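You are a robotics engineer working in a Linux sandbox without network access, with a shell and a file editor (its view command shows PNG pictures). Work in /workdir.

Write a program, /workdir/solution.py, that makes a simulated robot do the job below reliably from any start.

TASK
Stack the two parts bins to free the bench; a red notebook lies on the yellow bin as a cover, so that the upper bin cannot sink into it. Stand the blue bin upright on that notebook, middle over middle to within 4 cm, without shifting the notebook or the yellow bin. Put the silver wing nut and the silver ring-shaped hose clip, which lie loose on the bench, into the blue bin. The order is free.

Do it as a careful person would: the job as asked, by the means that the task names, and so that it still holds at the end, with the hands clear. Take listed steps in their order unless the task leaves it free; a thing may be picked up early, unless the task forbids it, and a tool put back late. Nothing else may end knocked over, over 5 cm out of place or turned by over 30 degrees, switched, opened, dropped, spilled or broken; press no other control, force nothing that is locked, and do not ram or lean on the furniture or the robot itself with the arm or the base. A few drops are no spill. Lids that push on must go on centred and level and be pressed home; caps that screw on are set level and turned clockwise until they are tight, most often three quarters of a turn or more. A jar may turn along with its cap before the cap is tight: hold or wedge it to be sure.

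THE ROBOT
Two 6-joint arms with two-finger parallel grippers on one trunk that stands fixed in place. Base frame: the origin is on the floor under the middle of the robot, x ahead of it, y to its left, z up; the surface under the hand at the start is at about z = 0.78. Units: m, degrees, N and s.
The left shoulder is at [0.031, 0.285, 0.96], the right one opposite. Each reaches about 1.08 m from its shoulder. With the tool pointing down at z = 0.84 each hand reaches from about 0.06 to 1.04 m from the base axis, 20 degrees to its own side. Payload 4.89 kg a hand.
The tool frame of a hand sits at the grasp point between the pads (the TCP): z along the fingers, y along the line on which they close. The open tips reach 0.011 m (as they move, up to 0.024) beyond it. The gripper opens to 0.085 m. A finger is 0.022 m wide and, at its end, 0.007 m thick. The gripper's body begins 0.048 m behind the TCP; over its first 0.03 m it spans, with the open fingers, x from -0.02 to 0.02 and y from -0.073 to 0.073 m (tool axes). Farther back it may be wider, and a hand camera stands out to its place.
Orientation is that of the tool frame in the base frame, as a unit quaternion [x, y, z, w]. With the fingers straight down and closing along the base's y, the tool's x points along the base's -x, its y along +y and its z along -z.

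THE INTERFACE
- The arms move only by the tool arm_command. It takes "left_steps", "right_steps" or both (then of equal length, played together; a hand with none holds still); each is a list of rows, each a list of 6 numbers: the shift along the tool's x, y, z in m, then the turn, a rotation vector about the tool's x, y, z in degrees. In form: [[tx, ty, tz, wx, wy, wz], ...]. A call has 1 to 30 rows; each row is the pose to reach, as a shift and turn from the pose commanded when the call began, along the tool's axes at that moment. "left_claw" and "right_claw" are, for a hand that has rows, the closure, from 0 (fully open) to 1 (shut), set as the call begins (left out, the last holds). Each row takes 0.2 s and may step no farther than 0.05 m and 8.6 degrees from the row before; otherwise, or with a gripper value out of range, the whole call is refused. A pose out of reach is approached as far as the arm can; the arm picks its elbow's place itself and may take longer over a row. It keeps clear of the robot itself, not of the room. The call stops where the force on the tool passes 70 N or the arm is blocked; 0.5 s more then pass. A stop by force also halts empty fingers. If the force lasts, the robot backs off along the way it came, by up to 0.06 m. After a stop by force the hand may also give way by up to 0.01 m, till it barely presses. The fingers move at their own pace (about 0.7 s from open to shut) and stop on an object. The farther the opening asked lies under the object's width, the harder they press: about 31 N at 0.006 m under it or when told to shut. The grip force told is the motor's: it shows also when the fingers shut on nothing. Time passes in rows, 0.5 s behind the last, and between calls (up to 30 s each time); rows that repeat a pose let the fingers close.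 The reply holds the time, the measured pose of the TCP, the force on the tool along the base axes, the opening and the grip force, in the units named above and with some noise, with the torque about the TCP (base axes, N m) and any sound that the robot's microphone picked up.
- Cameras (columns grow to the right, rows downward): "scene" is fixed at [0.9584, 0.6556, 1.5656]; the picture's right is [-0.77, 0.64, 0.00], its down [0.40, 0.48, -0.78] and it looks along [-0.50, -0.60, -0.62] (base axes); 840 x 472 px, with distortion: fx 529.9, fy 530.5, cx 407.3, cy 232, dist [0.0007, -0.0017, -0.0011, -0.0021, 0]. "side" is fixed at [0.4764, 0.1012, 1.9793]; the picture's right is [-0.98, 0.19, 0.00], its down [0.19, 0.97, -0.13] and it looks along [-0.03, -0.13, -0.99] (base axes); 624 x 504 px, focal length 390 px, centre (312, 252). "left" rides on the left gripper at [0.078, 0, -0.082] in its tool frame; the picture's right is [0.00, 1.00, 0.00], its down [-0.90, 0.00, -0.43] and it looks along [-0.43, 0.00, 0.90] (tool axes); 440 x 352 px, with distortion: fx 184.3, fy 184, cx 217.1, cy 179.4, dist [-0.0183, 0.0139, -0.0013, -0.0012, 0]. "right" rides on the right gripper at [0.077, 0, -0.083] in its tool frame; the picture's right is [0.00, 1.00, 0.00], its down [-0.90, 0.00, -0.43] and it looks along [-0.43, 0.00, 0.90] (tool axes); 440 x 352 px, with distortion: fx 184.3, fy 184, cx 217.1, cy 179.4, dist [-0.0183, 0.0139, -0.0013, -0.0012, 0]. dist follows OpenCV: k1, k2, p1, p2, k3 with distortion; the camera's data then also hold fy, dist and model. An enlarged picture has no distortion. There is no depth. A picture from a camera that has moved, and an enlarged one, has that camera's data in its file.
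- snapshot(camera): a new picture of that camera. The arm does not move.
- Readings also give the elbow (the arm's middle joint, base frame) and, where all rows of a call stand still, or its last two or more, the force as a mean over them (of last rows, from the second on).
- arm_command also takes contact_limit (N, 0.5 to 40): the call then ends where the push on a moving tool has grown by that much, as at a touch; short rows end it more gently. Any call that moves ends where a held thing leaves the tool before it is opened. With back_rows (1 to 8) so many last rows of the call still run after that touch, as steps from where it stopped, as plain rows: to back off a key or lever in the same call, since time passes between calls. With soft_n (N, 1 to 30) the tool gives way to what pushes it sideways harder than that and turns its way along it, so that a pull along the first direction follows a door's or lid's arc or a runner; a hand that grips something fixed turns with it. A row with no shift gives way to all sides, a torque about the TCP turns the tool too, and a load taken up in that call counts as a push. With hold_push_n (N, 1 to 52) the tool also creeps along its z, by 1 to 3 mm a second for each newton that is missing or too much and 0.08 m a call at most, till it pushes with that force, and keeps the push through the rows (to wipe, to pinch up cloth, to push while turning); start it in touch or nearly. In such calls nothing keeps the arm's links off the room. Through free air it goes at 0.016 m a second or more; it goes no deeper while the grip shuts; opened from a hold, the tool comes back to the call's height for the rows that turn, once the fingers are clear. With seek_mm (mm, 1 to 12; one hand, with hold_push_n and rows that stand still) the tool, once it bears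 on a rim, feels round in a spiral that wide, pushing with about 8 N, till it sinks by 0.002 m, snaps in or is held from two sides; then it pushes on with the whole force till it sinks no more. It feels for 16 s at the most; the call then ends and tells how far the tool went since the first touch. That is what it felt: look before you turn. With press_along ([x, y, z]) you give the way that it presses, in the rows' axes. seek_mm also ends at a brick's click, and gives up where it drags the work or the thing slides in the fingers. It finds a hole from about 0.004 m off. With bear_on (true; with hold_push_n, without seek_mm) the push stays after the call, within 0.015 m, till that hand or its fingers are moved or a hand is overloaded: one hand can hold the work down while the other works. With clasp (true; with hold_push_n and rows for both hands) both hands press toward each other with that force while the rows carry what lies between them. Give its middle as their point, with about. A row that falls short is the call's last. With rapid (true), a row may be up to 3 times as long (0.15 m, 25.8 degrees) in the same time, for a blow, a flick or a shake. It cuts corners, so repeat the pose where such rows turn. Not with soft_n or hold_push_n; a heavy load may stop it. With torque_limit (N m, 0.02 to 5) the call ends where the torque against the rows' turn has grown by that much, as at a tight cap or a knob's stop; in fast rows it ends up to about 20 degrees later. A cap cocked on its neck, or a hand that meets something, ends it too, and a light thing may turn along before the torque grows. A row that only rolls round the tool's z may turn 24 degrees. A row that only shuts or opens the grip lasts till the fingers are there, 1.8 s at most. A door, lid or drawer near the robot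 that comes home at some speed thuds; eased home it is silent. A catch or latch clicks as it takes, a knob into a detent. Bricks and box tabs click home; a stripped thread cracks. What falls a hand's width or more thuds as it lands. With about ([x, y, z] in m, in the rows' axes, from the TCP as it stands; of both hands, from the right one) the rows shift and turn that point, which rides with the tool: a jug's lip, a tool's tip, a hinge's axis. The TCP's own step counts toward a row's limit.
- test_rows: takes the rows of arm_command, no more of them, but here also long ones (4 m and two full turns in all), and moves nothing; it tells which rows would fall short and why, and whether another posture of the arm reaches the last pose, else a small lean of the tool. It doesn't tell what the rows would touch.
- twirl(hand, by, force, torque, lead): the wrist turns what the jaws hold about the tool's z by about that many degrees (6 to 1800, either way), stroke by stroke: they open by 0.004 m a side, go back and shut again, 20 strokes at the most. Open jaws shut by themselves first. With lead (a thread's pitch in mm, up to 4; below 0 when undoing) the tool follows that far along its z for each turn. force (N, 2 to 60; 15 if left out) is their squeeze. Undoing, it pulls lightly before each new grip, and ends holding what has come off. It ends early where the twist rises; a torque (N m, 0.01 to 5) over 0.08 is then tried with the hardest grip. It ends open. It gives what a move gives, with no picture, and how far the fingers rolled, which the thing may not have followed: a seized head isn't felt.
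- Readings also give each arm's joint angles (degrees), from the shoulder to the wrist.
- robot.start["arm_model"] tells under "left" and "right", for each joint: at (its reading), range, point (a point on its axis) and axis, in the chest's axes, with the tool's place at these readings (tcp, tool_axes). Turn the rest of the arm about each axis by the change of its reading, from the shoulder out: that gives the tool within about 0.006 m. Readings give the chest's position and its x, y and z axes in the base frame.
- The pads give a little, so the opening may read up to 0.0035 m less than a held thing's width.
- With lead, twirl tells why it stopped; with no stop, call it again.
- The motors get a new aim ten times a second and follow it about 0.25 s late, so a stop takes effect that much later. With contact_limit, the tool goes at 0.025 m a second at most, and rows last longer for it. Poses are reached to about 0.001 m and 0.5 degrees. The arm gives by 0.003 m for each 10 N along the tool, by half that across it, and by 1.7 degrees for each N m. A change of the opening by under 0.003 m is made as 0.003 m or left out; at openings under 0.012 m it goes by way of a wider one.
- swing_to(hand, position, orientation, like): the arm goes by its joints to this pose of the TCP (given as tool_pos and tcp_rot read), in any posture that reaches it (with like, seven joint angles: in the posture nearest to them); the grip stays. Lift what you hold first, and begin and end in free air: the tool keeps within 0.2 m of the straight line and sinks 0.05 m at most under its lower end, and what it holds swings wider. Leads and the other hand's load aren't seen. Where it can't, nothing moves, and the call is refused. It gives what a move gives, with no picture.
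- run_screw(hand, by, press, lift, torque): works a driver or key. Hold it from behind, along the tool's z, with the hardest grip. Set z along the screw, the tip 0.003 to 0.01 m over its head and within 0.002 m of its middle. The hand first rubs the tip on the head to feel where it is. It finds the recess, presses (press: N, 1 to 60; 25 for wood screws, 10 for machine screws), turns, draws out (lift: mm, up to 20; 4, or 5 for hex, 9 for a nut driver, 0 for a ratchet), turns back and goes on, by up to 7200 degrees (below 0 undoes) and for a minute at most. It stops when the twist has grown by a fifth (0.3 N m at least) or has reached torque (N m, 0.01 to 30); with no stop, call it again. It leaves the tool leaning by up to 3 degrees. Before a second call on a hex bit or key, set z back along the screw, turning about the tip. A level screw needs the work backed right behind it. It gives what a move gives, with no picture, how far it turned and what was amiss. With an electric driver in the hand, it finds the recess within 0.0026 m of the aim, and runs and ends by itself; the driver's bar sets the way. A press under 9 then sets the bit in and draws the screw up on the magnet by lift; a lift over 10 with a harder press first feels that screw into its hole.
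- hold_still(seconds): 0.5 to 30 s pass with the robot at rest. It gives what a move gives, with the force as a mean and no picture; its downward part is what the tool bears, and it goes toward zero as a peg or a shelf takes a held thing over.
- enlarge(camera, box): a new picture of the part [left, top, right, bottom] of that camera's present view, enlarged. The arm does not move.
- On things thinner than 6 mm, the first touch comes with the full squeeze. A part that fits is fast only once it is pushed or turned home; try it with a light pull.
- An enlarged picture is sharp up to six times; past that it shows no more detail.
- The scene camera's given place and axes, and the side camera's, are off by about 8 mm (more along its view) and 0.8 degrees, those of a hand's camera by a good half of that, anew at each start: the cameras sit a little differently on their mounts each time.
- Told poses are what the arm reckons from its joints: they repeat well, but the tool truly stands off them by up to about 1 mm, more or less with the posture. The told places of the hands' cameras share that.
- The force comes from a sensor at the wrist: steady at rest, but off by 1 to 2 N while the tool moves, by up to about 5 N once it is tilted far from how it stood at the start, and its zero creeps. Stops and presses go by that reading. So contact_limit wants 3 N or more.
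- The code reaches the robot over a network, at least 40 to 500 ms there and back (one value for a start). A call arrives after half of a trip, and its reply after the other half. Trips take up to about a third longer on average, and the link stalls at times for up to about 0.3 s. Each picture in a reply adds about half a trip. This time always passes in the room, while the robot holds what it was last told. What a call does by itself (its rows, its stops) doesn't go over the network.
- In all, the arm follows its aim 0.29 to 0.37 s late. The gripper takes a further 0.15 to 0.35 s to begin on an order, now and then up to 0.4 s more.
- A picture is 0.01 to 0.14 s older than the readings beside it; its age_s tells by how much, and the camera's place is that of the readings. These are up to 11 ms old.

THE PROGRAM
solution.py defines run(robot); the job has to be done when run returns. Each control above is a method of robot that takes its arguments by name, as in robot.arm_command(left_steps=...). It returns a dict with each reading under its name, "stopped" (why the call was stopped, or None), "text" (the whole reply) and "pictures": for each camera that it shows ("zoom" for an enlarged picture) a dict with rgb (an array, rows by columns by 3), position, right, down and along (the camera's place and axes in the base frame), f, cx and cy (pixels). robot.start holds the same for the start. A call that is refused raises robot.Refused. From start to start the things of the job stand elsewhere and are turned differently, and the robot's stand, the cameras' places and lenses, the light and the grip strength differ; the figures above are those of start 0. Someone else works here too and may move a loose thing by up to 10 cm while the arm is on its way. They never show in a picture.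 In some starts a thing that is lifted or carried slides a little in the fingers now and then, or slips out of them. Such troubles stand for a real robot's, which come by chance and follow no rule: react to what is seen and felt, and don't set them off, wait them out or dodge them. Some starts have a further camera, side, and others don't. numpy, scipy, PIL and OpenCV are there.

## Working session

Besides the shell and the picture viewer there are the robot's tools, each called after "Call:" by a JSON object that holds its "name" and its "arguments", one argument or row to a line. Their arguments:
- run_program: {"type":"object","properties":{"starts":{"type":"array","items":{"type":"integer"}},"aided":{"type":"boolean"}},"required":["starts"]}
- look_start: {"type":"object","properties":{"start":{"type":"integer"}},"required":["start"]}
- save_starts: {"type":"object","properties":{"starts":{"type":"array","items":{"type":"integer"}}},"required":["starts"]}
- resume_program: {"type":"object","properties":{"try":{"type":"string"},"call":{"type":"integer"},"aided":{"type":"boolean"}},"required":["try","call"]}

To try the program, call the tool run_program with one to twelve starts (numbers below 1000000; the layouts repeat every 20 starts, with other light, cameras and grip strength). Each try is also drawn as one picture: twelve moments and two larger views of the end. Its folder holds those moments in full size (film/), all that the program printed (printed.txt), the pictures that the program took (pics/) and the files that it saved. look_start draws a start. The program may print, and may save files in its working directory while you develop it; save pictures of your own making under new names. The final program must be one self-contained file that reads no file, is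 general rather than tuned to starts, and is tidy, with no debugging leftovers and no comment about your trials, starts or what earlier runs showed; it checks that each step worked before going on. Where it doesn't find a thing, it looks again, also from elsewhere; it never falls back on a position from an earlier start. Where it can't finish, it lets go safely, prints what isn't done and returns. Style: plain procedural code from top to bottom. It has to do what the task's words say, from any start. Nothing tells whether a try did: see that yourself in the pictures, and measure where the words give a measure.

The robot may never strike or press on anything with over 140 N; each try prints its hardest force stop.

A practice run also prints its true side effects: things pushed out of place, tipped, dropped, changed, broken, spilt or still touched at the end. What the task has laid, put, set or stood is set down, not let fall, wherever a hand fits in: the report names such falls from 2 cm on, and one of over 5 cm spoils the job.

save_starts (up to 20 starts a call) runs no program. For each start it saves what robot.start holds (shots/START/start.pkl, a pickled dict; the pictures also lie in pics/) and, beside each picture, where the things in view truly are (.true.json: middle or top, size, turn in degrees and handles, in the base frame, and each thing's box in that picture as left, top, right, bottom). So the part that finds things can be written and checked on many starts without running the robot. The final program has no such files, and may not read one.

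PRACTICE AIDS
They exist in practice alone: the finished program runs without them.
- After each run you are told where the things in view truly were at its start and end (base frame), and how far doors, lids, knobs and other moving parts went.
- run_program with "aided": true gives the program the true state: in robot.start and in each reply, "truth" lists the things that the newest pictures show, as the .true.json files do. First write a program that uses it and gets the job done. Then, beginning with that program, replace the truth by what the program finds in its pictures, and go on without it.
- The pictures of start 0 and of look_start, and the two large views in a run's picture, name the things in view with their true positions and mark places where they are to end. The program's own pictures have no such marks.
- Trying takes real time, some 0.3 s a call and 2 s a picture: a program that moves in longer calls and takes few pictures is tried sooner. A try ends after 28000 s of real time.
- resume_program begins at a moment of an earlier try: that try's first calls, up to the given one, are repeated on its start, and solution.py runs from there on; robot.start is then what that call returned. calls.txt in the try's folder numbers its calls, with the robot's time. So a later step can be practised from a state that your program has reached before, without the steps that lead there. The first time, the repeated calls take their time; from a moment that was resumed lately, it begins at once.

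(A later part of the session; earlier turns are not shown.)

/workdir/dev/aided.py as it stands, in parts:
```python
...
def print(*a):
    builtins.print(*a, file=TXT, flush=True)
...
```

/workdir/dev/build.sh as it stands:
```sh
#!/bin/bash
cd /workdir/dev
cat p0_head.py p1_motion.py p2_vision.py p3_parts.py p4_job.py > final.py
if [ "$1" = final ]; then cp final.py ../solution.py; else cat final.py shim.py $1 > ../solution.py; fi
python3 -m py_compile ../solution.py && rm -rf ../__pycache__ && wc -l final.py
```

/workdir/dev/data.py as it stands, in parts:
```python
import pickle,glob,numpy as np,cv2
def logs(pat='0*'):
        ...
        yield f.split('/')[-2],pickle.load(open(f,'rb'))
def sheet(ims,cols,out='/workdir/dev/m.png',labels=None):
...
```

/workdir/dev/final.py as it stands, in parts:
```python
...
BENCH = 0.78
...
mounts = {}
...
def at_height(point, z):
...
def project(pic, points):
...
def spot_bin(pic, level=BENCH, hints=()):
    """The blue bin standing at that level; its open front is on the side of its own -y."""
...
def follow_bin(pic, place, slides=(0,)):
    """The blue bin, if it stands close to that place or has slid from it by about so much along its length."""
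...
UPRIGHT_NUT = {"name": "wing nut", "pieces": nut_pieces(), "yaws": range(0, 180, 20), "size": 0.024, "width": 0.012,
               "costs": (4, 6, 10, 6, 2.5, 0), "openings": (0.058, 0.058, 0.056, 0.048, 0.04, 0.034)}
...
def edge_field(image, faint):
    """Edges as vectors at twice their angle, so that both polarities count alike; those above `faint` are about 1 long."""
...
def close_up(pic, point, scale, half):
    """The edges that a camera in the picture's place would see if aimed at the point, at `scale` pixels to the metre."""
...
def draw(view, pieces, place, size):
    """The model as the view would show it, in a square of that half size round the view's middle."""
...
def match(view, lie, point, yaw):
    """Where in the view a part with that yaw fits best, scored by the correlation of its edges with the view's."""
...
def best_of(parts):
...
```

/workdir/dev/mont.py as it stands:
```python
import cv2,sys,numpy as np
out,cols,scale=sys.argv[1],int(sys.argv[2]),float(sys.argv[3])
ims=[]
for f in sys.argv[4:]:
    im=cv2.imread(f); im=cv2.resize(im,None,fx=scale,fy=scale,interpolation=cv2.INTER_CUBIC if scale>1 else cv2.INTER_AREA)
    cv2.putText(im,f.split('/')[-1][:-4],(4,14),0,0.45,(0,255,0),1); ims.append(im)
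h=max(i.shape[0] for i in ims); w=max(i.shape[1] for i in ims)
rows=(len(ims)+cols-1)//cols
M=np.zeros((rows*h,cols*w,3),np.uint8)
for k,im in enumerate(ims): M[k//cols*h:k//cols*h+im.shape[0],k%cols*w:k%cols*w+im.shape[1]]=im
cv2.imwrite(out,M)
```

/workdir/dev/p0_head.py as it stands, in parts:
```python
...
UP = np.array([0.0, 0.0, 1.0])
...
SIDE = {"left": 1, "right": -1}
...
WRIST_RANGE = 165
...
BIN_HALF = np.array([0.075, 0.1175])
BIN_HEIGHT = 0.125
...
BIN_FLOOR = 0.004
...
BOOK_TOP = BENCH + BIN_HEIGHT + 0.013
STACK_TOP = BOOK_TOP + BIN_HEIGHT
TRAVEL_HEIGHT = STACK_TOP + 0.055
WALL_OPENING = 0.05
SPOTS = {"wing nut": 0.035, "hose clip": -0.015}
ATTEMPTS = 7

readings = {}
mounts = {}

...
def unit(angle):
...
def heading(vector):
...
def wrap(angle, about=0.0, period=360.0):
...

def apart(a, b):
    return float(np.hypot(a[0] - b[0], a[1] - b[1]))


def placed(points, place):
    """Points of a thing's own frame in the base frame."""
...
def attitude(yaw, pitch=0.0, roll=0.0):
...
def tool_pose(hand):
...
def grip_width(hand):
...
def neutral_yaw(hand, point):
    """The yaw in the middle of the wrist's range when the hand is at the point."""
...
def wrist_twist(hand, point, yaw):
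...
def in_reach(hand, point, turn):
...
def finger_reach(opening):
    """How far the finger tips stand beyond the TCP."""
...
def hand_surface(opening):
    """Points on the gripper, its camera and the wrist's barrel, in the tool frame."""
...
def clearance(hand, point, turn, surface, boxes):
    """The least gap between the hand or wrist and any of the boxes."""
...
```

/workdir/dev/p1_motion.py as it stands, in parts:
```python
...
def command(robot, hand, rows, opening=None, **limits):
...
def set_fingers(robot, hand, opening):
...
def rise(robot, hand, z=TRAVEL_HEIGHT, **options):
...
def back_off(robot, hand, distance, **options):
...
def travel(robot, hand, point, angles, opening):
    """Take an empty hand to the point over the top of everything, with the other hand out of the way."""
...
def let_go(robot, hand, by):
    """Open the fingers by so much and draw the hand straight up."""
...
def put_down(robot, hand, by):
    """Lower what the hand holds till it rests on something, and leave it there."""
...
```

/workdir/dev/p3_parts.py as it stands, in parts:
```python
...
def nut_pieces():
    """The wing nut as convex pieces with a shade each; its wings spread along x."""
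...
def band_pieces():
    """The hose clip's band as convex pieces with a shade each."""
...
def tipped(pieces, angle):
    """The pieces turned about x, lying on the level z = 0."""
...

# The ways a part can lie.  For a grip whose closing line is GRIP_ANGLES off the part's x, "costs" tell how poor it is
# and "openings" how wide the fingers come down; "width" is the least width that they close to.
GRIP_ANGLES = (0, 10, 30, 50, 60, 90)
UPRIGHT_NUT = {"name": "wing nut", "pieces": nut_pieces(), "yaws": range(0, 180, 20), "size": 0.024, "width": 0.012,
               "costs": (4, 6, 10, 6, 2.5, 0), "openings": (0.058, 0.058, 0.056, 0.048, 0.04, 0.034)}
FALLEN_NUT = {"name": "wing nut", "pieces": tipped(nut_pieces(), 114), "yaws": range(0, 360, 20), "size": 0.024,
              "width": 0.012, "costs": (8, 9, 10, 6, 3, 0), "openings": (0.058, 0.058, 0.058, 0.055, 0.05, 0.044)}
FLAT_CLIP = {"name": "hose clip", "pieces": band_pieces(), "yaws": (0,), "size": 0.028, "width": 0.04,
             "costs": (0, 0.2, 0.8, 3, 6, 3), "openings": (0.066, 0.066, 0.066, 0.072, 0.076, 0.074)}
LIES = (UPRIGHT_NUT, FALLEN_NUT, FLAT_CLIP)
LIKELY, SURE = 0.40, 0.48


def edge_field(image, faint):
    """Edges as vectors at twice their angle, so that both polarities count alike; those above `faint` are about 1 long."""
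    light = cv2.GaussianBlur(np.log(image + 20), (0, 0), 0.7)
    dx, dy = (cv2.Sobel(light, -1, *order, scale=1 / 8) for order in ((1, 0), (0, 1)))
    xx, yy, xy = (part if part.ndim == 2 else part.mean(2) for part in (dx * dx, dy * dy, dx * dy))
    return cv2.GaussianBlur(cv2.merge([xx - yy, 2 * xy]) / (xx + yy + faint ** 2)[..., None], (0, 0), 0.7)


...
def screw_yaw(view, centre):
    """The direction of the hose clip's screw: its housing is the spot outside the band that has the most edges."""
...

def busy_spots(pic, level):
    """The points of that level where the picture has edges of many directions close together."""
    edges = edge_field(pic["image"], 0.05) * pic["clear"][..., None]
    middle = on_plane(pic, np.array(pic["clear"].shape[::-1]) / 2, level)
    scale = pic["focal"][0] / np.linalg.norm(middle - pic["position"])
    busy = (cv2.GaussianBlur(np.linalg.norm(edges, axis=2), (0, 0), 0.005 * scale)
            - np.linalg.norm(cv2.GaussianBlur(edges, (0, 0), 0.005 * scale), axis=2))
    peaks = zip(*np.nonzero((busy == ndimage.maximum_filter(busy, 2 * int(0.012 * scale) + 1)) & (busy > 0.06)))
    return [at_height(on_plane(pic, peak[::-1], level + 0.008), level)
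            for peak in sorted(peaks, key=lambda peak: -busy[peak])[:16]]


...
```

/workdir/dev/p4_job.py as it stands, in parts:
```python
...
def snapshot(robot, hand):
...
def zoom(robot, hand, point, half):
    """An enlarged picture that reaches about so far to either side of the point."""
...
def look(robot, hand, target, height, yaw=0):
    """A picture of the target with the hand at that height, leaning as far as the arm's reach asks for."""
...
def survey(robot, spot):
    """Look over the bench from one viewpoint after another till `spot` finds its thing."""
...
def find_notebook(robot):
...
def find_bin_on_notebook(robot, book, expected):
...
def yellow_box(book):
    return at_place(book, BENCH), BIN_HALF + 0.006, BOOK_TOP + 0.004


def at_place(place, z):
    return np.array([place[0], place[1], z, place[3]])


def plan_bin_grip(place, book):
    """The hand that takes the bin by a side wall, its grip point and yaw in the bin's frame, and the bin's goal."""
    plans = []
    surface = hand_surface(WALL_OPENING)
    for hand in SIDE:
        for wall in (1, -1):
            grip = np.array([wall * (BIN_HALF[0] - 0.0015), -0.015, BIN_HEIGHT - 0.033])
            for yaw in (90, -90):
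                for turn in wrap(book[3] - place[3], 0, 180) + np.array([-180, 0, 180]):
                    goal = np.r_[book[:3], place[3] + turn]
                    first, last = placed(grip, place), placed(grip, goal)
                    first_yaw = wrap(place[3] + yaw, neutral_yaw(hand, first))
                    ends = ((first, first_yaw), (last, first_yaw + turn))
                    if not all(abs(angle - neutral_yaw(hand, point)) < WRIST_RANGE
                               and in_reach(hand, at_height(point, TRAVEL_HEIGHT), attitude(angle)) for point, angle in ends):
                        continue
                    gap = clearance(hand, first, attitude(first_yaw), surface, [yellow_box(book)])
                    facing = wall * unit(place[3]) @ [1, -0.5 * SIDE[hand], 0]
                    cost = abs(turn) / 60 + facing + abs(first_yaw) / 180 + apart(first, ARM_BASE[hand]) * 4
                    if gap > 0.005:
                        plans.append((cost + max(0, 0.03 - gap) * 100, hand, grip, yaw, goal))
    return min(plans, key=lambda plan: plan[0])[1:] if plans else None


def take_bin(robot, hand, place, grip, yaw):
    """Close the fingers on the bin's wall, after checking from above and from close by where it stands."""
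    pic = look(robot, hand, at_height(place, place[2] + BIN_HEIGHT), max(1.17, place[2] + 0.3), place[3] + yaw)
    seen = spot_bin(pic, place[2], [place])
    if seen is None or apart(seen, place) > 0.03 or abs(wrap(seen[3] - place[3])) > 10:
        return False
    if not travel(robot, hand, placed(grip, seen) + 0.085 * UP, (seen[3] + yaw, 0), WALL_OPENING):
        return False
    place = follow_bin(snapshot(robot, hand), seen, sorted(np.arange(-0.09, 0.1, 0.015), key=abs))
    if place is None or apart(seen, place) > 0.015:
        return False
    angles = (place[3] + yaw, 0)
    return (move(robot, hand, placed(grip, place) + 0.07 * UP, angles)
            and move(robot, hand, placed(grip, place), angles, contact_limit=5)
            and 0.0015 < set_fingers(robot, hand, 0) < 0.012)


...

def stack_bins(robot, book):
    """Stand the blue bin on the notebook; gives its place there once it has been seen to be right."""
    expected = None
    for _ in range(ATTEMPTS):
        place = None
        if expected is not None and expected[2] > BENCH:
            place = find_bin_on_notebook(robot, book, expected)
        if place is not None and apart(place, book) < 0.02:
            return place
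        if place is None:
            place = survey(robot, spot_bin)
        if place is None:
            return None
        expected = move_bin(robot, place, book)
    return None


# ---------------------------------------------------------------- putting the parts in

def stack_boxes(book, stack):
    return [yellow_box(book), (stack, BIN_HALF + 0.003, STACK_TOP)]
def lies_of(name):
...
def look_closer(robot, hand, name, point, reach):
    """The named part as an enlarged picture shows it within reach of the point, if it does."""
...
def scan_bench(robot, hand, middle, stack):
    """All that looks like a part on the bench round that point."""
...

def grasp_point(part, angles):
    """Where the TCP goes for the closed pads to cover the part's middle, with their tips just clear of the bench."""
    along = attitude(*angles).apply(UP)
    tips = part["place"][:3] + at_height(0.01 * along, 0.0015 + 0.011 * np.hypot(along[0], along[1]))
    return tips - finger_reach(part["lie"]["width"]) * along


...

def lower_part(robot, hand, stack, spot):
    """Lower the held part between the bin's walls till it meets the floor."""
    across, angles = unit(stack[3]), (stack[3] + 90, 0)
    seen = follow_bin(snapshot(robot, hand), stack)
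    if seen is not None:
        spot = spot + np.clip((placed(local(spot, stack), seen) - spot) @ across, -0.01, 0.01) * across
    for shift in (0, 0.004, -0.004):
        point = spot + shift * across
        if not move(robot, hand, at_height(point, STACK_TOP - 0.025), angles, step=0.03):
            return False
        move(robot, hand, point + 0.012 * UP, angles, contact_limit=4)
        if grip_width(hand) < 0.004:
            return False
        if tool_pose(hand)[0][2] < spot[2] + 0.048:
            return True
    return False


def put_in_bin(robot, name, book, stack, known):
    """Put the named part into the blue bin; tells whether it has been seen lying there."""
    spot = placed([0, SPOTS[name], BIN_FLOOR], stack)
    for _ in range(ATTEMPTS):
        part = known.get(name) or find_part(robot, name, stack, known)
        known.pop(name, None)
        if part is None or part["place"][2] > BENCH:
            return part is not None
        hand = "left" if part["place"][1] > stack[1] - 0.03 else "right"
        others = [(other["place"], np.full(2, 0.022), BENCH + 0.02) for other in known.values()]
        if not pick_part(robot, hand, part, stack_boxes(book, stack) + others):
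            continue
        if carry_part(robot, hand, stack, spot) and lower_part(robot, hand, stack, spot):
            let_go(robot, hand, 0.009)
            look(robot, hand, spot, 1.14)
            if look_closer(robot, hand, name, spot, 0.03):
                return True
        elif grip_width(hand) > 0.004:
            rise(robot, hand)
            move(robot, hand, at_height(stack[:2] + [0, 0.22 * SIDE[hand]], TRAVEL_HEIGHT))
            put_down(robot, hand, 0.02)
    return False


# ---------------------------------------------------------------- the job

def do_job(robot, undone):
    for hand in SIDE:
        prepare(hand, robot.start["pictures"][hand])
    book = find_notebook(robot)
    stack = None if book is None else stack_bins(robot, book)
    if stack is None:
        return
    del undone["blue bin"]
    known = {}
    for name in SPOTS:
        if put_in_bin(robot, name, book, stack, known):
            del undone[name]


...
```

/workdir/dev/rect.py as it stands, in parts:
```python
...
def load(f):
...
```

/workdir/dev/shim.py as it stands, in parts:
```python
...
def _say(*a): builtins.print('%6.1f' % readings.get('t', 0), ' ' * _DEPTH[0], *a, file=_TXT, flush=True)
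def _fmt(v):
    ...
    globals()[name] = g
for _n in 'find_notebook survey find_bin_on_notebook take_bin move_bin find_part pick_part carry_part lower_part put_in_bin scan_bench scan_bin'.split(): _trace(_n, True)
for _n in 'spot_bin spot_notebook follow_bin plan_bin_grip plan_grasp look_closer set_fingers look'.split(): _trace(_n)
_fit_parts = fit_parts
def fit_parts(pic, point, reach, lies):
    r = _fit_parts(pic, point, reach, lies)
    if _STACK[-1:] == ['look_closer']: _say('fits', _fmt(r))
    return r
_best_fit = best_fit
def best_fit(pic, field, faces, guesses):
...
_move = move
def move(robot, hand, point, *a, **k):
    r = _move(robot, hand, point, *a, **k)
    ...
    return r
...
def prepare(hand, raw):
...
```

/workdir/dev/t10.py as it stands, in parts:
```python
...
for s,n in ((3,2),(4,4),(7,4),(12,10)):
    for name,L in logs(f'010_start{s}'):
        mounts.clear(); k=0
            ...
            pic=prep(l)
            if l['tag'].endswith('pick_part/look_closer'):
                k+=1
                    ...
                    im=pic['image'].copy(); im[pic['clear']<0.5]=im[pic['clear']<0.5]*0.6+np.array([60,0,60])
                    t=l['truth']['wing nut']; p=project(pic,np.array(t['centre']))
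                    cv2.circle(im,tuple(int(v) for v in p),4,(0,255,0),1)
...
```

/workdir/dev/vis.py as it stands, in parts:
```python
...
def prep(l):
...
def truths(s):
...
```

View /workdir/dev/m.png

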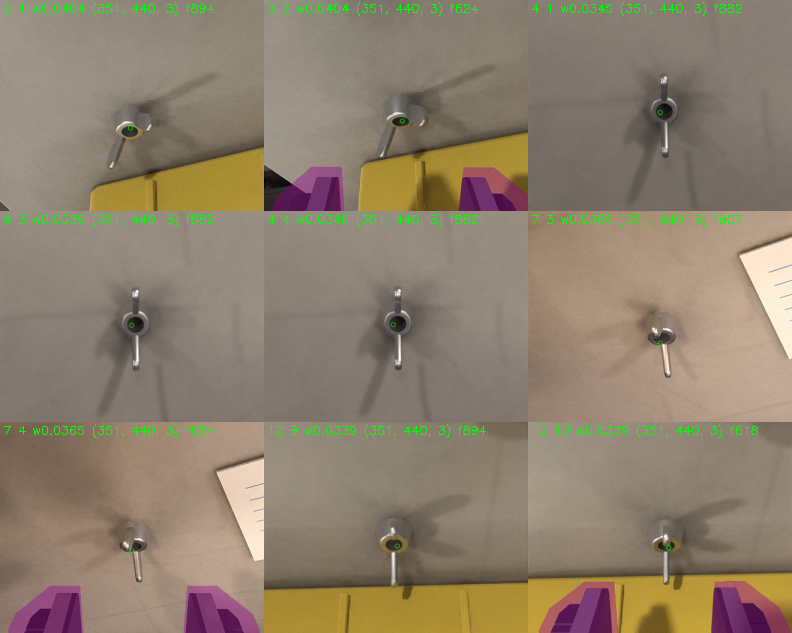

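```bash
cd /workdir/dev; cat > t11.py <<'E'
import sys
from data import *
exec(open('vis.py').read())
ims=[];labs=[]
for s,n in ((3,2),(4,2),(7,4),(12,10)):
    for name,L in logs(f'010_start{s}'):
        mounts.clear(); k=0
        for l in L:
            pic=prep(l)
            if l['tag'].endswith('pick_part/look_closer'):
                k+=1
                if n-2<k<=n:
                    t=l['truth']['wing nut']; point=at_height(t['centre'],BENCH); lie=UPRIGHT_NUT
                    out=[]
                    for sc in (1000,1500,2200,3000):
                        view=close_up(pic,point,sc,lie['size']+0.015)
                        p=best_of(match(view,lie,point,y) for y in lie['yaws'])
                        q=match(view,lie,point,t['yaw'])
                        out.append('%d: %.2f/%.2f'%(sc,p['score'],q['score']))
                    print(s,k,out)
                    if k==n:
                        view=close_up(pic,q['place'][:3],3000,lie['size'])
                        d=draw(view,lie['pieces'],q['place'],int(lie['size']*3000))
                        ims+= [np.sqrt(view['energy'])*255,d,np.linalg.norm(edge_field(d,0.04),axis=2)*255]; labs+=[s]*3
sheet([cv2.resize(i,None,fx=1.5,fy=1.5) for i in ims],6,labels=labs)
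E
python3 t11.py
```

```text
3 1 ['1000: 0.47/0.46', '1500: 0.53/0.49', '2200: 0.53/0.52', '3000: 0.50/0.51']
3 2 ['1000: 0.39/0.39', '1500: 0.45/0.44', '2200: 0.47/0.47', '3000: 0.46/0.46']
4 1 ['1000: 0.42/0.43', '1500: 0.49/0.50', '2200: 0.51/0.54', '3000: 0.47/0.52']
4 2 ['1000: 0.43/0.43', '1500: 0.51/0.51', '2200: 0.51/0.54', '3000: 0.47/0.52']
7 3 ['1000: 0.42/0.42', '1500: 0.43/0.50', '2200: 0.39/0.52', '3000: 0.36/0.51']
7 4 ['1000: 0.38/0.40', '1500: 0.43/0.50', '2200: 0.43/0.52', '3000: 0.41/0.49']
12 9 ['1000: 0.49/0.54', '1500: 0.54/0.63', '2200: 0.54/0.65', '3000: 0.46/0.62']
12 10 ['1000: 0.36/0.37', '1500: 0.35/0.48', '2200: 0.31/0.54', '3000: 0.28/0.52']
```

View /workdir/dev/m.png

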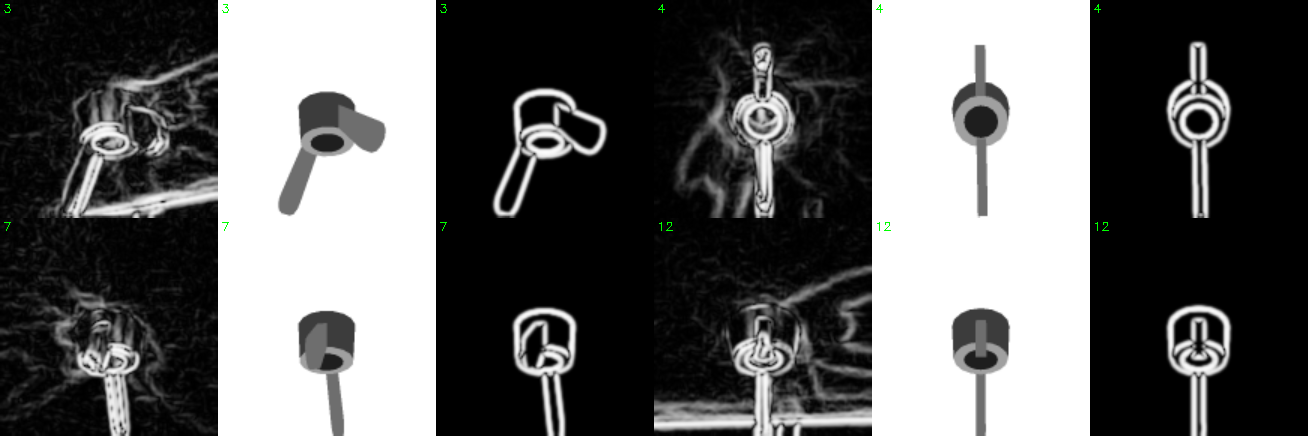

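```bash
cd /workdir; ls shots | tr '\n' ' '; python3 - <<'E'
import pickle,glob,numpy as np
np.set_printoptions(precision=2,suppress=True)
for s in sorted(int(d.split('/')[1]) for d in glob.glob('shots/*')):
    p=pickle.load(open(f'shots/{s}/start.pkl','rb'))['pictures']; c=p['scene']
    print(s,np.array(c['position']),np.array(c['along']),c['rgb'].shape[:2],round(c['f']),'side' in p)
E
grep -E "set_fingers" runs/010_start2/log.txt; grep -h "MOVE SHORT right.*0.795" runs/0{08,09,10}*/log.txt | cut -c1-90
```

```text
0 1 10 11 12 13 14 15 16 17 18 19 2 3 4 5 6 7 8 9 0 [0.96 0.66 1.57] [-0.5  -0.6  -0.62] (472, 840) 530 True
1 [0.84 0.61 1.56] [-0.36 -0.64 -0.68] (472, 840) 474 True
2 [0.95 0.66 1.83] [-0.37 -0.63 -0.68] (472, 840) 653 True
3 [1.13 1.2  2.04] [-0.33 -0.7  -0.63] (472, 840) 653 True
4 [ 1.39 -0.04  1.48] [-0.85  0.08 -0.52] (472, 840) 642 True
5 [1.   0.39 1.69] [-0.45 -0.46 -0.77] (472, 840) 543 True
6 [0.98 0.56 2.12] [-0.31 -0.46 -0.84] (472, 840) 558 True
7 [0.94 0.66 1.58] [-0.46 -0.63 -0.63] (472, 840) 485 True
8 [1.16 0.26 1.71] [-0.62 -0.32 -0.72] (472, 840) 502 True
9 [ 0.78 -0.65  1.75] [-0.31  0.45 -0.84] (472, 840) 434 True
10 [ 1.24 -0.58  1.5 ] [-0.72  0.42 -0.56] (472, 840) 506 True
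11 [0.86 0.47 1.84] [-0.39 -0.38 -0.83] (472, 840) 535 True
12 [0.94 0.37 1.62] [-0.47 -0.48 -0.75] (472, 840) 542 True
13 [ 1.24 -0.04  1.66] [-0.73 -0.03 -0.68] (472, 840) 653 True
14 [ 1.26 -0.19  1.48] [-0.82  0.12 -0.56] (472, 840) 589 True
15 [1.12 0.58 1.54] [-0.64 -0.52 -0.56] (472, 840) 588 True
16 [ 1.29 -0.23  2.05] [-0.56  0.16 -0.81] (472, 840) 653 True
17 [ 0.89 -0.64  1.62] [-0.43  0.53 -0.73] (472, 840) 434 True
18 [0.99 0.03 1.71] [-0.62 -0.07 -0.78] (472, 840) 642 True
19 [0.88 0.43 1.66] [-0.47 -0.5  -0.73] (472, 840) 505 True
  35.5    set_fingers = 0.0033
  49.6   set_fingers = 0.0381
  83.9    set_fingers = 0.0375
 103.2   set_fingers = 0.0465
 130.1    set_fingers = 0.0408
 149.8   set_fingers = 0.0201
 179.5    set_fingers = 0.0411
 199.8   set_fingers = 0.0201
 227.5    set_fingers = 0.042
 247.5   set_fingers = 0.0201
 276.5    set_fingers = 0.0417
 293.0   set_fingers = 0.0501
  45.3   MOVE SHORT right [ 0.6148 -0.028   0.795 ] [ 0.6146 -0.0282  1.01  ] stopped in r
  50.5   MOVE SHORT right [ 0.5668 -0.0782  0.795 ] [ 0.5669 -0.0781  1.0116] stopped in r
  46.8   MOVE SHORT right [ 0.6457 -0.0769  0.795 ] [ 0.646  -0.0771  1.0222] stopped in r
  49.5   MOVE SHORT right [0.6622 0.0213 0.795 ] [0.6621 0.0203 1.0099] stopped in row 2 (
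  46.2   MOVE SHORT right [ 0.6147 -0.0273  0.795 ] [ 0.6153 -0.0283  1.0101] stopped in r
  46.0   MOVE SHORT right [0.6164 0.1187 0.795 ] [0.6164 0.1188 1.0166] stopped in row 2 (
  50.4   MOVE SHORT right [ 0.5666 -0.0788  0.795 ] [ 0.5673 -0.0778  1.0219] stopped in r
  47.7   MOVE SHORT right [ 0.6448 -0.0767  0.795 ] [ 0.6452 -0.0769  1.0174] stopped in r
  49.2   MOVE SHORT right [0.618  0.0707 0.795 ] [0.6178 0.0704 1.0107] stopped in row 2 (
  42.9   MOVE SHORT right [ 0.6168 -0.0277  0.795 ] [ 0.6171 -0.0276  1.0099] stopped in r
  69.3   MOVE SHORT right [ 0.6978 -0.3398  0.795 ] [ 0.6987 -0.3405  0.9264] stopped in r
  99.5   MOVE SHORT right [ 0.6957 -0.0769  0.795 ] [ 0.696  -0.0775  1.0044] stopped in r
  48.9   MOVE SHORT right [ 0.6652 -0.128   0.795 ] [ 0.6653 -0.1284  1.012 ] stopped in r
  48.9   MOVE SHORT right [0.6619 0.02   0.795 ] [0.6621 0.0202 1.0103] stopped in row 2 (
```

```bash
cd /workdir/dev; cat > t12.py <<'E'
from data import *
exec(open('vis.py').read())
ims=[];labs=[]
for name,L in logs('010_start6'):
    mounts.clear()
    for l in L:
        pic=prep(l)
        if l['tag'].endswith('look_closer') and (110<l['t']<116 or 147<l['t']<148 or 171<l['t']<183 or 'clip' in str(l.get('x',''))):
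            ims.append(cv2.resize(pic['image'],None,fx=0.7,fy=0.7,interpolation=cv2.INTER_AREA)); labs.append(f"{l['t']}")
        if l['tag'].endswith('scan_bench') and l['t']<65:
            t=l['truth']['hose clip']; p=project(pic,np.array(t['centre']))
            if 20<p[0]<420 and 20<p[1]<330: ims.append(cv2.resize(pic['image'],None,fx=0.7,fy=0.7,interpolation=cv2.INTER_AREA)); labs.append('clip')
sheet(ims,4,labels=labs)
E
python3 t12.py
```

```text
(no output)
```

View /workdir/dev/m.png

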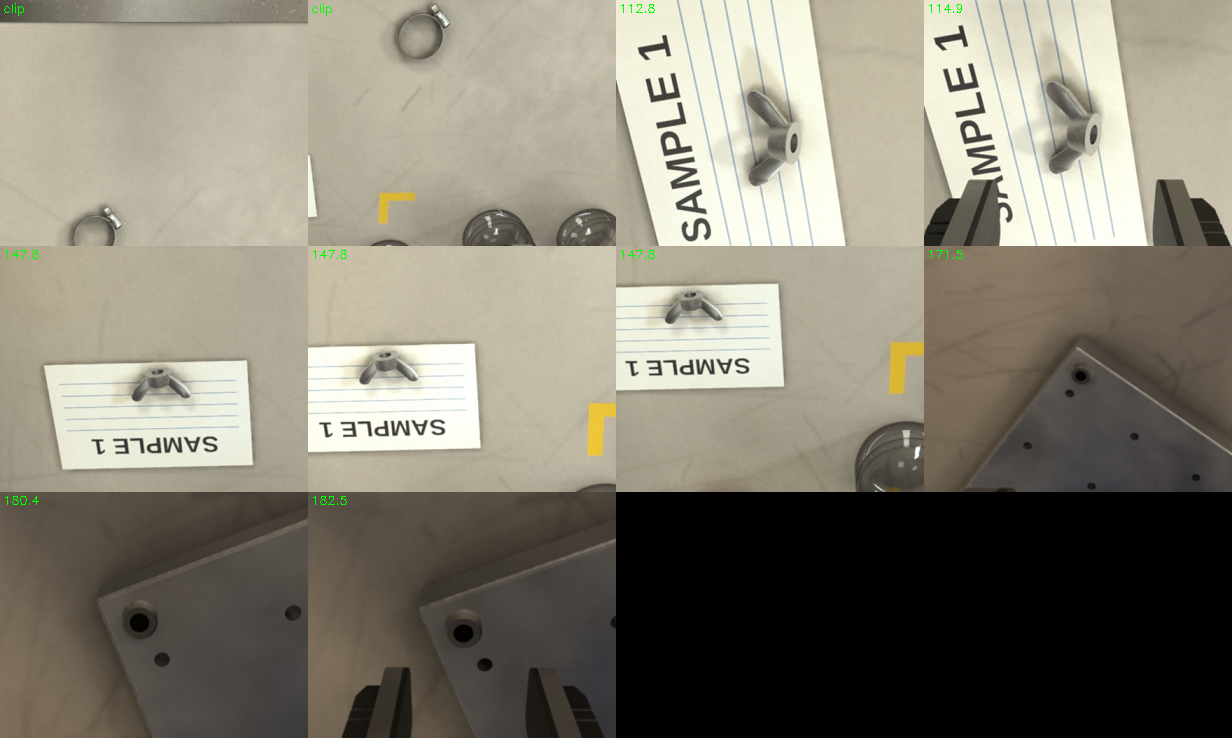

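```bash
cd /workdir/dev; cat > t13.py <<'E'
exec(open('vis.py').read())
for s in (0,1,2,4,6,7,9,12,13):
    T=truths(s); nb=np.array(T['notebook']['centre'])
    print(s,nb[:2],[(n,round(t['centre'][0]-nb[0],2),round(t['centre'][1],2),[round(x,3) for x in t['size']] if s==4 else '') for n,t in T.items() if t['centre'][1]>0.08 and t['centre'][2]>0.77 and t['centre'][0]-nb[0]<0.36 and n not in('bolt',)])
E
python3 t13.py; python3 mont.py m.png 3 0.7 ../shots/{4,6,9}/pics/*side.png ../shots/{10,14,17}/pics/*scene.png
```

```text
0 [0.63 0.05] [('wing nut', np.float64(-0.14), 0.43, ''), ('hose clip', np.float64(-0.07), 0.26, '')]
1 [0.63 0.05] [('wing nut', np.float64(-0.04), 0.17, ''), ('hose clip', np.float64(-0.02), 0.31, '')]
2 [0.63 0.  ] [('wing nut', np.float64(-0.02), 0.11, ''), ('hose clip', np.float64(-0.1), 0.15, '')]
4 [0.63 0.05] [('wing nut', np.float64(0.03), 0.45, [0.038, 0.012, 0.019]), ('hose clip', np.float64(-0.06), 0.36, [0.042, 0.049, 0.012]), ('bottle cap', np.float64(0.19), 0.46, [0.042, 0.042, 0.018]), ('tall bottle', np.float64(0.19), 0.46, [0.073, 0.073, 0.226]), ('test card', np.float64(0.09), 0.31, [0.127, 0.076, 0.002]), ('sample bottle two', np.float64(0.15), 0.58, [0.073, 0.073, 0.191])]
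6 [ 0.68 -0.05] [('wing nut', np.float64(-0.14), 0.09, ''), ('hose clip', np.float64(0.0), 0.34, '')]
7 [ 0.68 -0.05] [('hose clip', np.float64(-0.13), 0.38, '')]
9 [0.63 0.  ] [('wing nut', np.float64(-0.16), 0.27, ''), ('hose clip', np.float64(-0.05), 0.34, ''), ('bottle cap', np.float64(0.27), 0.37, ''), ('tall bottle', np.float64(0.27), 0.37, ''), ('test card', np.float64(0.17), 0.22, '')]
12 [0.58 0.  ] [('wing nut', np.float64(-0.06), 0.15, ''), ('hose clip', np.float64(0.05), 0.2, '')]
13 [0.63 0.  ] [('wing nut', np.float64(0.08), 0.22, ''), ('hose clip', np.float64(-0.12), 0.4, '')]
```

View /workdir/dev/m.png

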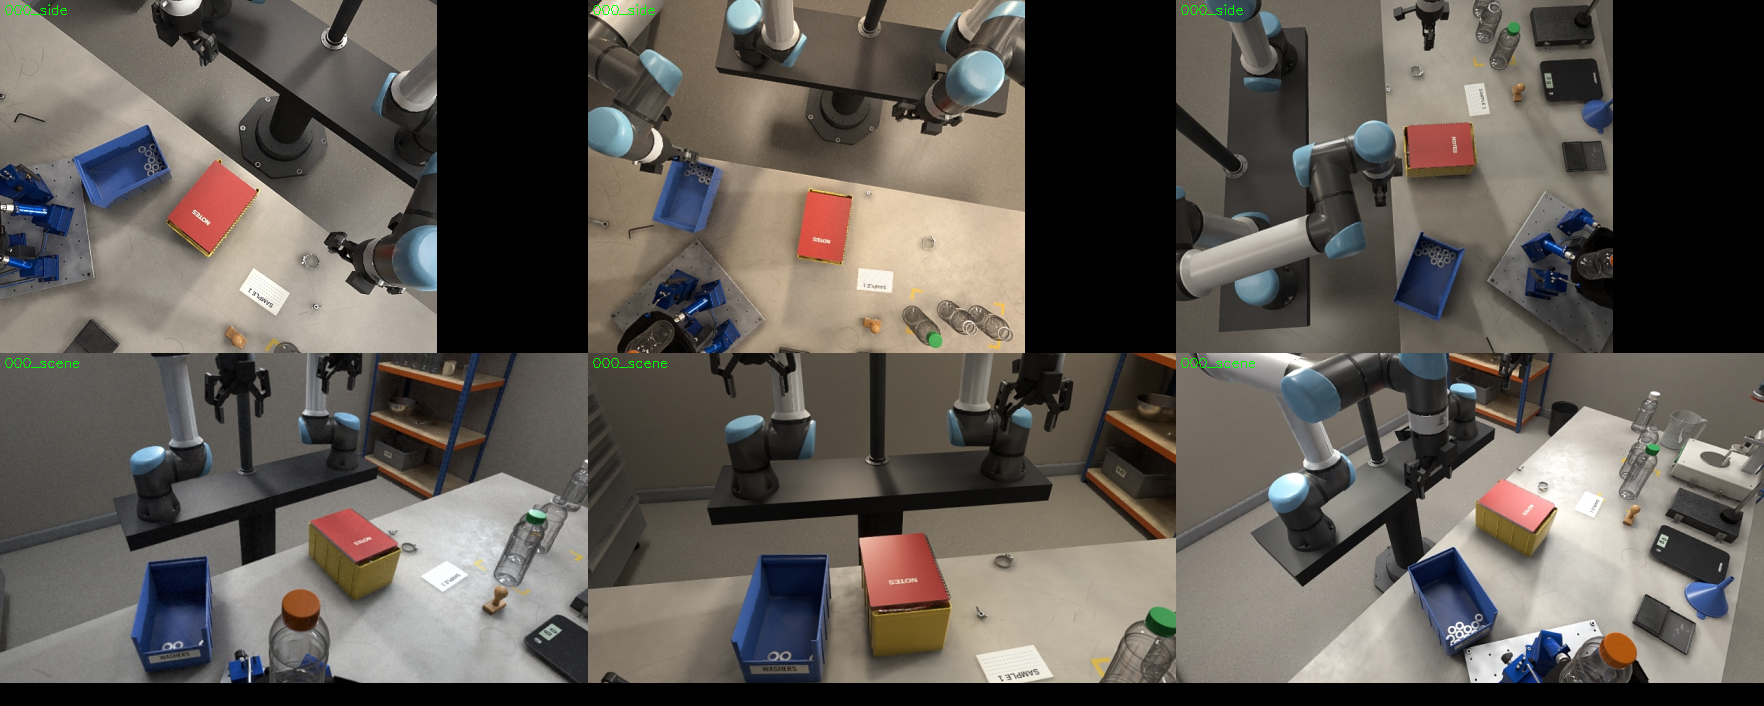

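```bash
cd /workdir/dev; cp p4_job.py p4_old.py; python3 - <<'E'
import re
s=open('p0_head.py').read()
s=s.replace('''WALL_OPENING = 0.05
SPOTS = {"wing nut": 0.035, "hose clip": -0.015}
ATTEMPTS = 7
''','''WALL_OPENING = 0.05
WALL_GRIP = np.array([BIN_HALF[0] - 0.0015, -0.015, BIN_HEIGHT - 0.04])
BIN_SAG = 0.115
SPOTS = {"wing nut": 0.042, "hose clip": -0.02}
ATTEMPTS = 12
''')
s=s.replace('''def apart(a, b):''','''def on_level(place, z):
    return np.array([place[0], place[1], z, place[3]])


def apart(a, b):''')
open('p0_head.py','w').write(s)

s=open('p1_motion.py').read()
s=s.replace('''def move(robot, hand, point,''','''def holds_something(robot, hand):
    return set_fingers(robot, hand, 0) > 0.0015


def felt_torque(robot, hand):
    """The torque about the line on which the fingers close, with the hand at rest."""
    command(robot, hand, np.zeros((3, 6)))
    return tool_pose(hand)[1].apply([0, 1, 0]) @ readings[hand + "_torque"]


def move(robot, hand, point,''')
open('p1_motion.py','w').write(s)

s=open('p3_parts.py').read()
a=s.index('# The ways a part can lie.'); b=s.index('def edge_field')
s=s[:a]+'''# The ways a part can lie.  For a grip whose closing line is GRIP_ANGLES off the part's x, "costs" tell how poor it is
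# and "openings" how wide the fingers come down; a sound grip closes to within "widths", with its tips at "tips".
GRIP_ANGLES = (0, 10, 30, 50, 60, 90)
UPRIGHT_NUT = {"name": "wing nut", "pieces": nut_pieces(), "yaws": range(0, 180, 15), "size": 0.024,
               "widths": (0.011, 0.0145), "tips": 0.0015,
               "costs": (6, 7, 10, 6, 2.5, 0), "openings": (0.058, 0.058, 0.056, 0.048, 0.04, 0.034)}
FALLEN_NUT = {"name": "wing nut", "pieces": tipped(nut_pieces(), 114), "yaws": range(0, 360, 15), "size": 0.024,
              "widths": (0.014, 0.02), "tips": -0.0005,
              "costs": (8, 9, 10, 6, 3, 0), "openings": (0.058, 0.058, 0.058, 0.055, 0.05, 0.044)}
FLAT_CLIP = {"name": "hose clip", "pieces": band_pieces(), "yaws": (0,), "size": 0.028,
             "widths": (0.038, 0.045), "tips": 0.0015,
             "costs": (0, 0.2, 0.8, 3, 6, 3), "openings": (0.066, 0.066, 0.066, 0.072, 0.076, 0.074)}
LIES = (UPRIGHT_NUT, FALLEN_NUT, FLAT_CLIP)
FAINT, LIKELY, SURE = 0.3, 0.40, 0.48


'''+s[b:]
a=s.index('def fit_parts'); b=s.index('def busy_spots')
s=s[:a]+'''def refine(pic, part, reach):
    """The part as a fine fit finds it within reach of where it is thought to lie."""
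    lie, centre = part["lie"], part["place"][:3]
    view = close_up(pic, centre, 2200, lie["size"] + reach)
    if lie is FLAT_CLIP:
        part = match(view, lie, centre, 0)
        part["place"][3] = screw_yaw(view, part["place"][:3])
        return part
    for step in (8, 4, 2):
        part = best_of(match(view, lie, centre, part["place"][3] + turn) for turn in (-step, 0, step))
    return part


def fit_parts(pic, point, reach, lies):
    """The parts of these lies that may be within reach of the point: a rough search, then a fine fit of what is promising."""
    views = {size: close_up(pic, point, 1000, size + reach) for size in {lie["size"] for lie in lies}}
    rough = [best_of(match(views[lie["size"]], lie, point, yaw) for yaw in lie["yaws"]) for lie in lies]
    return [refine(pic, part, 0.003) for part in rough if part["score"] > 0.35]


'''+s[b:]
open('p3_parts.py','w').write(s)

s=open('p4_job.py').read()
s=s.replace('''    return at_place(book, BENCH), BIN_HALF + 0.006, BOOK_TOP + 0.004


def at_place(place, z):
    return np.array([place[0], place[1], z, place[3]])
''','''    return on_level(book, BENCH), BIN_HALF + 0.006, BOOK_TOP + 0.004
''')
s=s.replace("grip = np.array([wall * (BIN_HALF[0] - 0.0015), -0.015, BIN_HEIGHT - 0.033])","grip = WALL_GRIP * [wall, 1, 1]")
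s=s.replace("in_reach(hand, at_height(point, TRAVEL_HEIGHT), attitude(angle)) for point, angle in ends):","in_reach(hand, at_height(point, last[2] + BIN_SAG), attitude(angle))\n                               for point, angle in ends):")
a=s.index('def take_bin'); b=s.index('def stack_bins')
s=s[:a]+'''def hover_over_wall(robot, hand, place, grip, yaw):
    """Bring the open fingers over the bin's wall, checking from above and from close by where it stands; gives that place."""
    pic = look(robot, hand, at_height(place, place[2] + BIN_HEIGHT), max(1.17, place[2] + 0.3), place[3] + yaw)
    seen = spot_bin(pic, place[2], [place])
    if seen is None or apart(seen, place) > 0.03 or abs(wrap(seen[3] - place[3])) > 10:
        return None
    if not travel(robot, hand, placed(grip, seen) + 0.092 * UP, (seen[3] + yaw, 0), WALL_OPENING):
        return None
    place = follow_bin(snapshot(robot, hand), seen, sorted(np.arange(-0.09, 0.1, 0.015), key=abs))
    if place is None or apart(seen, place) > 0.015:
        return None
    return place if move(robot, hand, placed(grip, place) + 0.075 * UP, (place[3] + yaw, 0)) else None


def move_bin(robot, hand, place, grip, yaw, goal):
    """Take the bin by its wall and stand it at the goal; tells whether it got there.

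    It is carried high enough to clear the notebook even if it sags in the fingers.  If it hangs out of balance or has
    slid to the finger tips, it is stood back where it came from.
    """
    start, end = placed(grip, place), placed(grip, goal)
    unloaded = felt_torque(robot, hand)
    if not (move(robot, hand, start, (place[3] + yaw, 0), contact_limit=5) and 0.0015 < set_fingers(robot, hand, 0) < 0.006):
        let_go(robot, hand, max(0, WALL_OPENING - grip_width(hand)))
        return False
    width, height = grip_width(hand), end[2] + BIN_SAG
    middle = tool_pose(hand)[1].inv().apply(at_height(place, start[2]) - start)
    carried = (rise(robot, hand, start[2] + 0.02, step=0.015) and abs(felt_torque(robot, hand) - unloaded) < 0.3
               and rise(robot, hand, height, step=0.02) and abs(grip_width(hand) - width) < 0.0015
               and move(robot, hand, at_height(end, height), (goal[3] + yaw, 0), step=0.035, pivot=middle)
               and abs(grip_width(hand) - width) < 0.0015)
    if not carried and holds_something(robot, hand):
        move(robot, hand, at_height(start, tool_pose(hand)[0][2]), (place[3] + yaw, 0), step=0.03, pivot=middle)
    if grip_width(hand) > 0.0015:
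        put_down(robot, hand, 0.035)
    rise(robot, hand)
    return apart(tool_pose(hand)[0], end) < 0.08


'''+s[b:]
a=s.index('def stack_bins'); b=s.index('# ---------------------------------------------------------------- putting the parts in')
s=s[:a]+'''def stack_bins(robot, book):
    """Stand the blue bin on the notebook; gives its place there once it has been seen to be right."""
    expected = None
    for _ in range(ATTEMPTS):
        place = None if expected is None else find_bin_on_notebook(robot, book, expected)
        if place is not None and apart(place, book) < 0.025:
            return place
        if place is None:
            expected, place = None, survey(robot, spot_bin)
        plan = None if place is None else plan_bin_grip(place, book)
        if plan is None:
            return None
        hand, grip, yaw, goal = plan
        place = hover_over_wall(robot, hand, place, grip, yaw)
        if place is not None and move_bin(robot, hand, place, grip, yaw, goal):
            expected = goal
    return None


'''+s[b:]
a=s.index('def grasp_point'); b=s.index('def lower_part')
s=s[:a]+'''def grasp_point(part, angles, short):
    """Where the TCP goes for the closed pads to cover the part's middle, or to stay that far short of it."""
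    along = attitude(*angles).apply(UP)
    lean = np.hypot(along[0], along[1])
    tips = part["place"][:3] + (0.01 * lean - short) * unit(heading(along)) + (part["lie"]["tips"] + 0.011 * lean) * UP
    return tips - finger_reach(part["lie"]["widths"][0]) * along


def plan_grasp(hand, part, stack, boxes):
    """The attitude, opening and shortfall of the best grip that keeps the hand clear of the boxes.

    The hand also keeps, where it can, out of the crowded back of the bench.
    """
    lie, place, plans = part["lie"], part["place"], []
    back = max(place[0] + 0.03, stack[0] + 0.1)
    for short in (0, 0.005, 0.01, 0.015):
        for angle in range(0, 360, 10):
            yaw = wrap(place[3] + angle + 90)
            if wrist_twist(hand, place[:3], yaw) > WRIST_RANGE - 15:
                continue
            poorness, opening = (np.interp(abs(wrap(angle, 0, 180)), GRIP_ANGLES, lie[key]) for key in ("costs", "openings"))
            surface = hand_surface(opening)
            for pitch in range(-35, 36, 5) if short == 0 else (-35, 35):
                turn, point = attitude(yaw, pitch), grasp_point(part, (yaw, pitch), short)
                along = turn.apply(UP)
                above = point - 0.13 * along
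                gap = min(clearance(hand, end, turn, surface, boxes) for end in (point, above))
                if gap > 0.002 and in_reach(hand, at_height(above, TRAVEL_HEIGHT), turn):
                    awkward = abs(pitch) / 15 + abs(yaw) / 120 + max(0, -along[0]) * 6
                    tight = max(0, 0.02 - gap) * 300 + max(0, 0.007 - gap) * 3000
                    crowded = max(0, (turn.apply(surface) + point)[:, 0].max() - back) * 40
                    plans.append((poorness + awkward + tight + crowded + 2000 * short, (yaw, pitch), opening, short))
    return min(plans)[1:] if plans else None


def pick_part(robot, hand, part, angles, opening, short):
    """Close the fingers on the part, checking twice on the way down where it lies; tells whether they hold it."""
    along = attitude(*angles).apply(UP)
    if not travel(robot, hand, grasp_point(part, angles, short) - 0.13 * along, angles, opening):
        return False
    for back in (0.05, 0.025):
        part = refine(zoom(robot, hand, part["place"][:3], 0.06), part, 0.012)
        if part["score"] < FAINT or not move(robot, hand, grasp_point(part, angles, short) - back * along, angles):
            break
    else:
        point = grasp_point(part, angles, short)
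        move(robot, hand, point, angles, contact_limit=5)
        if np.linalg.norm(tool_pose(hand)[0] - point) < 0.004 and holds_something(robot, hand):
            return True
        set_fingers(robot, hand, opening)
    back_off(robot, hand, 0.08)
    return False


def outward(hand, stack):
    return unit(wrap(stack[3], 90 * SIDE[hand], 180))


def draw_aside(robot, hand, stack, distance):
    """Move the hand straight away from the stack's long middle line, till it is that far from it."""
    position, away = tool_pose(hand)[0], outward(hand, stack)
    missing = distance - (position - stack[:3]) @ away
    return missing < 0.005 or move(robot, hand, position + missing * away, step=0.025)


def carry_part(robot, hand, stack, spot):
    """Bring the held part over the spot in the bin; it stays low over the bench till it is beside the stack."""
    width = grip_width(hand)
    beside = spot + 0.2 * outward(hand, stack)
    yaw, neutral = wrap(stack[3] + 90, neutral_yaw(hand, spot)), neutral_yaw(hand, beside)
    turned = (np.clip(yaw, neutral - WRIST_RANGE, neutral + WRIST_RANGE), 0)
    return (back_off(robot, hand, 0.03, step=0.02) and draw_aside(robot, hand, stack, 0.2)
            and move(robot, hand, at_height(beside, BENCH + 0.055), turned, step=0.03)
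            and abs(grip_width(hand) - width) < 0.002
            and rise(robot, hand, TRAVEL_HEIGHT - 0.01, step=0.03)
            and move(robot, hand, at_height(spot, TRAVEL_HEIGHT - 0.01), (yaw, 0), step=0.035))


'''+s[b:]
s=s.replace("at_height(point, STACK_TOP - 0.025)","at_height(point, STACK_TOP - 0.035)")
a=s.index('def put_in_bin'); b=s.index('# ---------------------------------------------------------------- the job')
s=s[:a]+'''def put_in_bin(robot, name, book, stack, known):
    """Put the named part into the blue bin; tells whether it has been seen lying there.

    A part that is only caught by an edge is drawn into the open along the bench and taken anew.
    """
    spot, regrips = placed([0, SPOTS[name], BIN_FLOOR], stack), 0
    for _ in range(ATTEMPTS):
        part = known.get(name) or find_part(robot, name, stack, known)
        known.pop(name, None)
        if part is None or part["place"][2] > BENCH:
            return part is not None
        hand = "left" if part["place"][1] > stack[1] - 0.03 else "right"
        others = [(other["place"], np.full(2, 0.022), BENCH + 0.02) for other in known.values()]
        plan = (plan_grasp(hand, part, stack, stack_boxes(book, stack) + others)
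                or plan_grasp(hand, part, stack, stack_boxes(book, stack)))
        if plan is None:
            return False
        if not pick_part(robot, hand, part, *plan):
            continue
        least, most = part["lie"]["widths"]
        if regrips < 3 and (plan[2] > 0 or not least < grip_width(hand) < most):
            regrips += 1
            back_off(robot, hand, 0.002)
            draw_aside(robot, hand, stack, 0.18)
            let_go(robot, hand, 0.02)
        elif carry_part(robot, hand, stack, spot) and lower_part(robot, hand, stack, spot):
            let_go(robot, hand, 0.009)
            look(robot, hand, spot, 1.14)
            if look_closer(robot, hand, name, spot, 0.03):
                return True
        elif holds_something(robot, hand):
            if tool_pose(hand)[0][2] > BOOK_TOP:
                rise(robot, hand)
            draw_aside(robot, hand, stack, 0.2)
            put_down(robot, hand, 0.02)
    return False


'''+s[b:]
open('p4_job.py','w').write(s)

s=open('shim.py').read()
s=s.replace("take_bin move_bin","hover_over_wall move_bin").replace("look_closer set_fingers look'","look_closer set_fingers look felt_torque'")
s=s.replace("_best_fit = best_fit","""_refine = refine
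def refine(pic, part, reach):
    r = _refine(pic, part, reach)
    if _STACK[-1:] == ['pick_part']: _say('follow', _fmt(r))
    return r
_best_fit = best_fit""")
open('shim.py','w').write(s)
E
cat > x_drop.py <<'E'


# dev only: drop a part again and again, find it, take it
def truth_of(name): return {x['name']: x for x in readings.get('truth', [])}.get(name) or _TRUTH.get(name)
def do_job(robot, undone):
    hand = 'left'; rng = np.random.default_rng(SEED)
    for h in SIDE: prepare(h, robot.start['pictures'][h])
    book = find_notebook(robot); stack = on_level(book, BOOK_TOP); stack[3] = wrap(stack[3], 270, 180)
    spot = placed([0, 0.042, BIN_FLOOR], stack)
    for cyc in range(CYCLES):
        name = NAMES[cyc % len(NAMES)]
        part = find_part(robot, name, stack, {})
        t = truth_of(name)
        if t is None: break
        _say('CYCLE', cyc, name, t['centre'], t['yaw'], t['tilt'], _fmt(part))
        if t['centre'][2] < 0.7: NAMES.remove(name); continue
        if part is None or apart(part['place'], t['centre']) > 0.015:
            _say('MISS'); point = at_height(t['centre'], BENCH); look(robot, hand, point, 1.1); pic = zoom(robot, hand, point, 0.06)
            part = best_of(refine(pic, best_of(match(close_up(pic, point, 1500, lie['size'] + 0.006), lie, point, y) for y in lie['yaws']), 0.003) for lie in lies_of(name))
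        plan = plan_grasp(hand, part, stack, stack_boxes(book, stack))
        if plan is None or not pick_part(robot, hand, part, *plan): continue
        w = grip_width(hand); z = tool_pose(hand)[0][2]
        back_off(robot, hand, 0.03, step=0.02); draw_aside(robot, hand, stack, 0.2)
        move(robot, hand, at_height(stack[:2] + [0.04, 0.22], BENCH + 0.055), (rng.uniform(-60, 60), 0), step=0.03)
        ok = rise(robot, hand, BENCH + rng.uniform(0.06, 0.25), step=0.03); t = truth_of(name)
        _say('GRIP', _fmt(part), 'plan', _fmt(plan), 'w', w, grip_width(hand), 'z', round(z, 4), ok, np.round(t['centre'] - tool_pose(hand)[0], 3), t['tilt'])
        set_fingers(robot, hand, grip_width(hand) + 0.012)
_find_part = find_part
def find_part(robot, name, stack, known):
    _STACK.append('find_part')
    suspects = scan_bench(robot, 'left', at_height(stack[:2] + [0, 0.32], BENCH), stack)
    r = best_of(filter(None, [look_closer(robot, 'left', name, s['place'][:3], 0.012) for s in [p for p in suspects if p['lie']['name'] == name][:2]]))
    _STACK.pop()
    return r
import os
SEED = int(1000 * sum(readings.get('x', [0]))) + os.getpid(); CYCLES = 10; NAMES = ['wing nut', 'hose clip']
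E
./build.sh x_drop.py
```

```text
991 final.py
```

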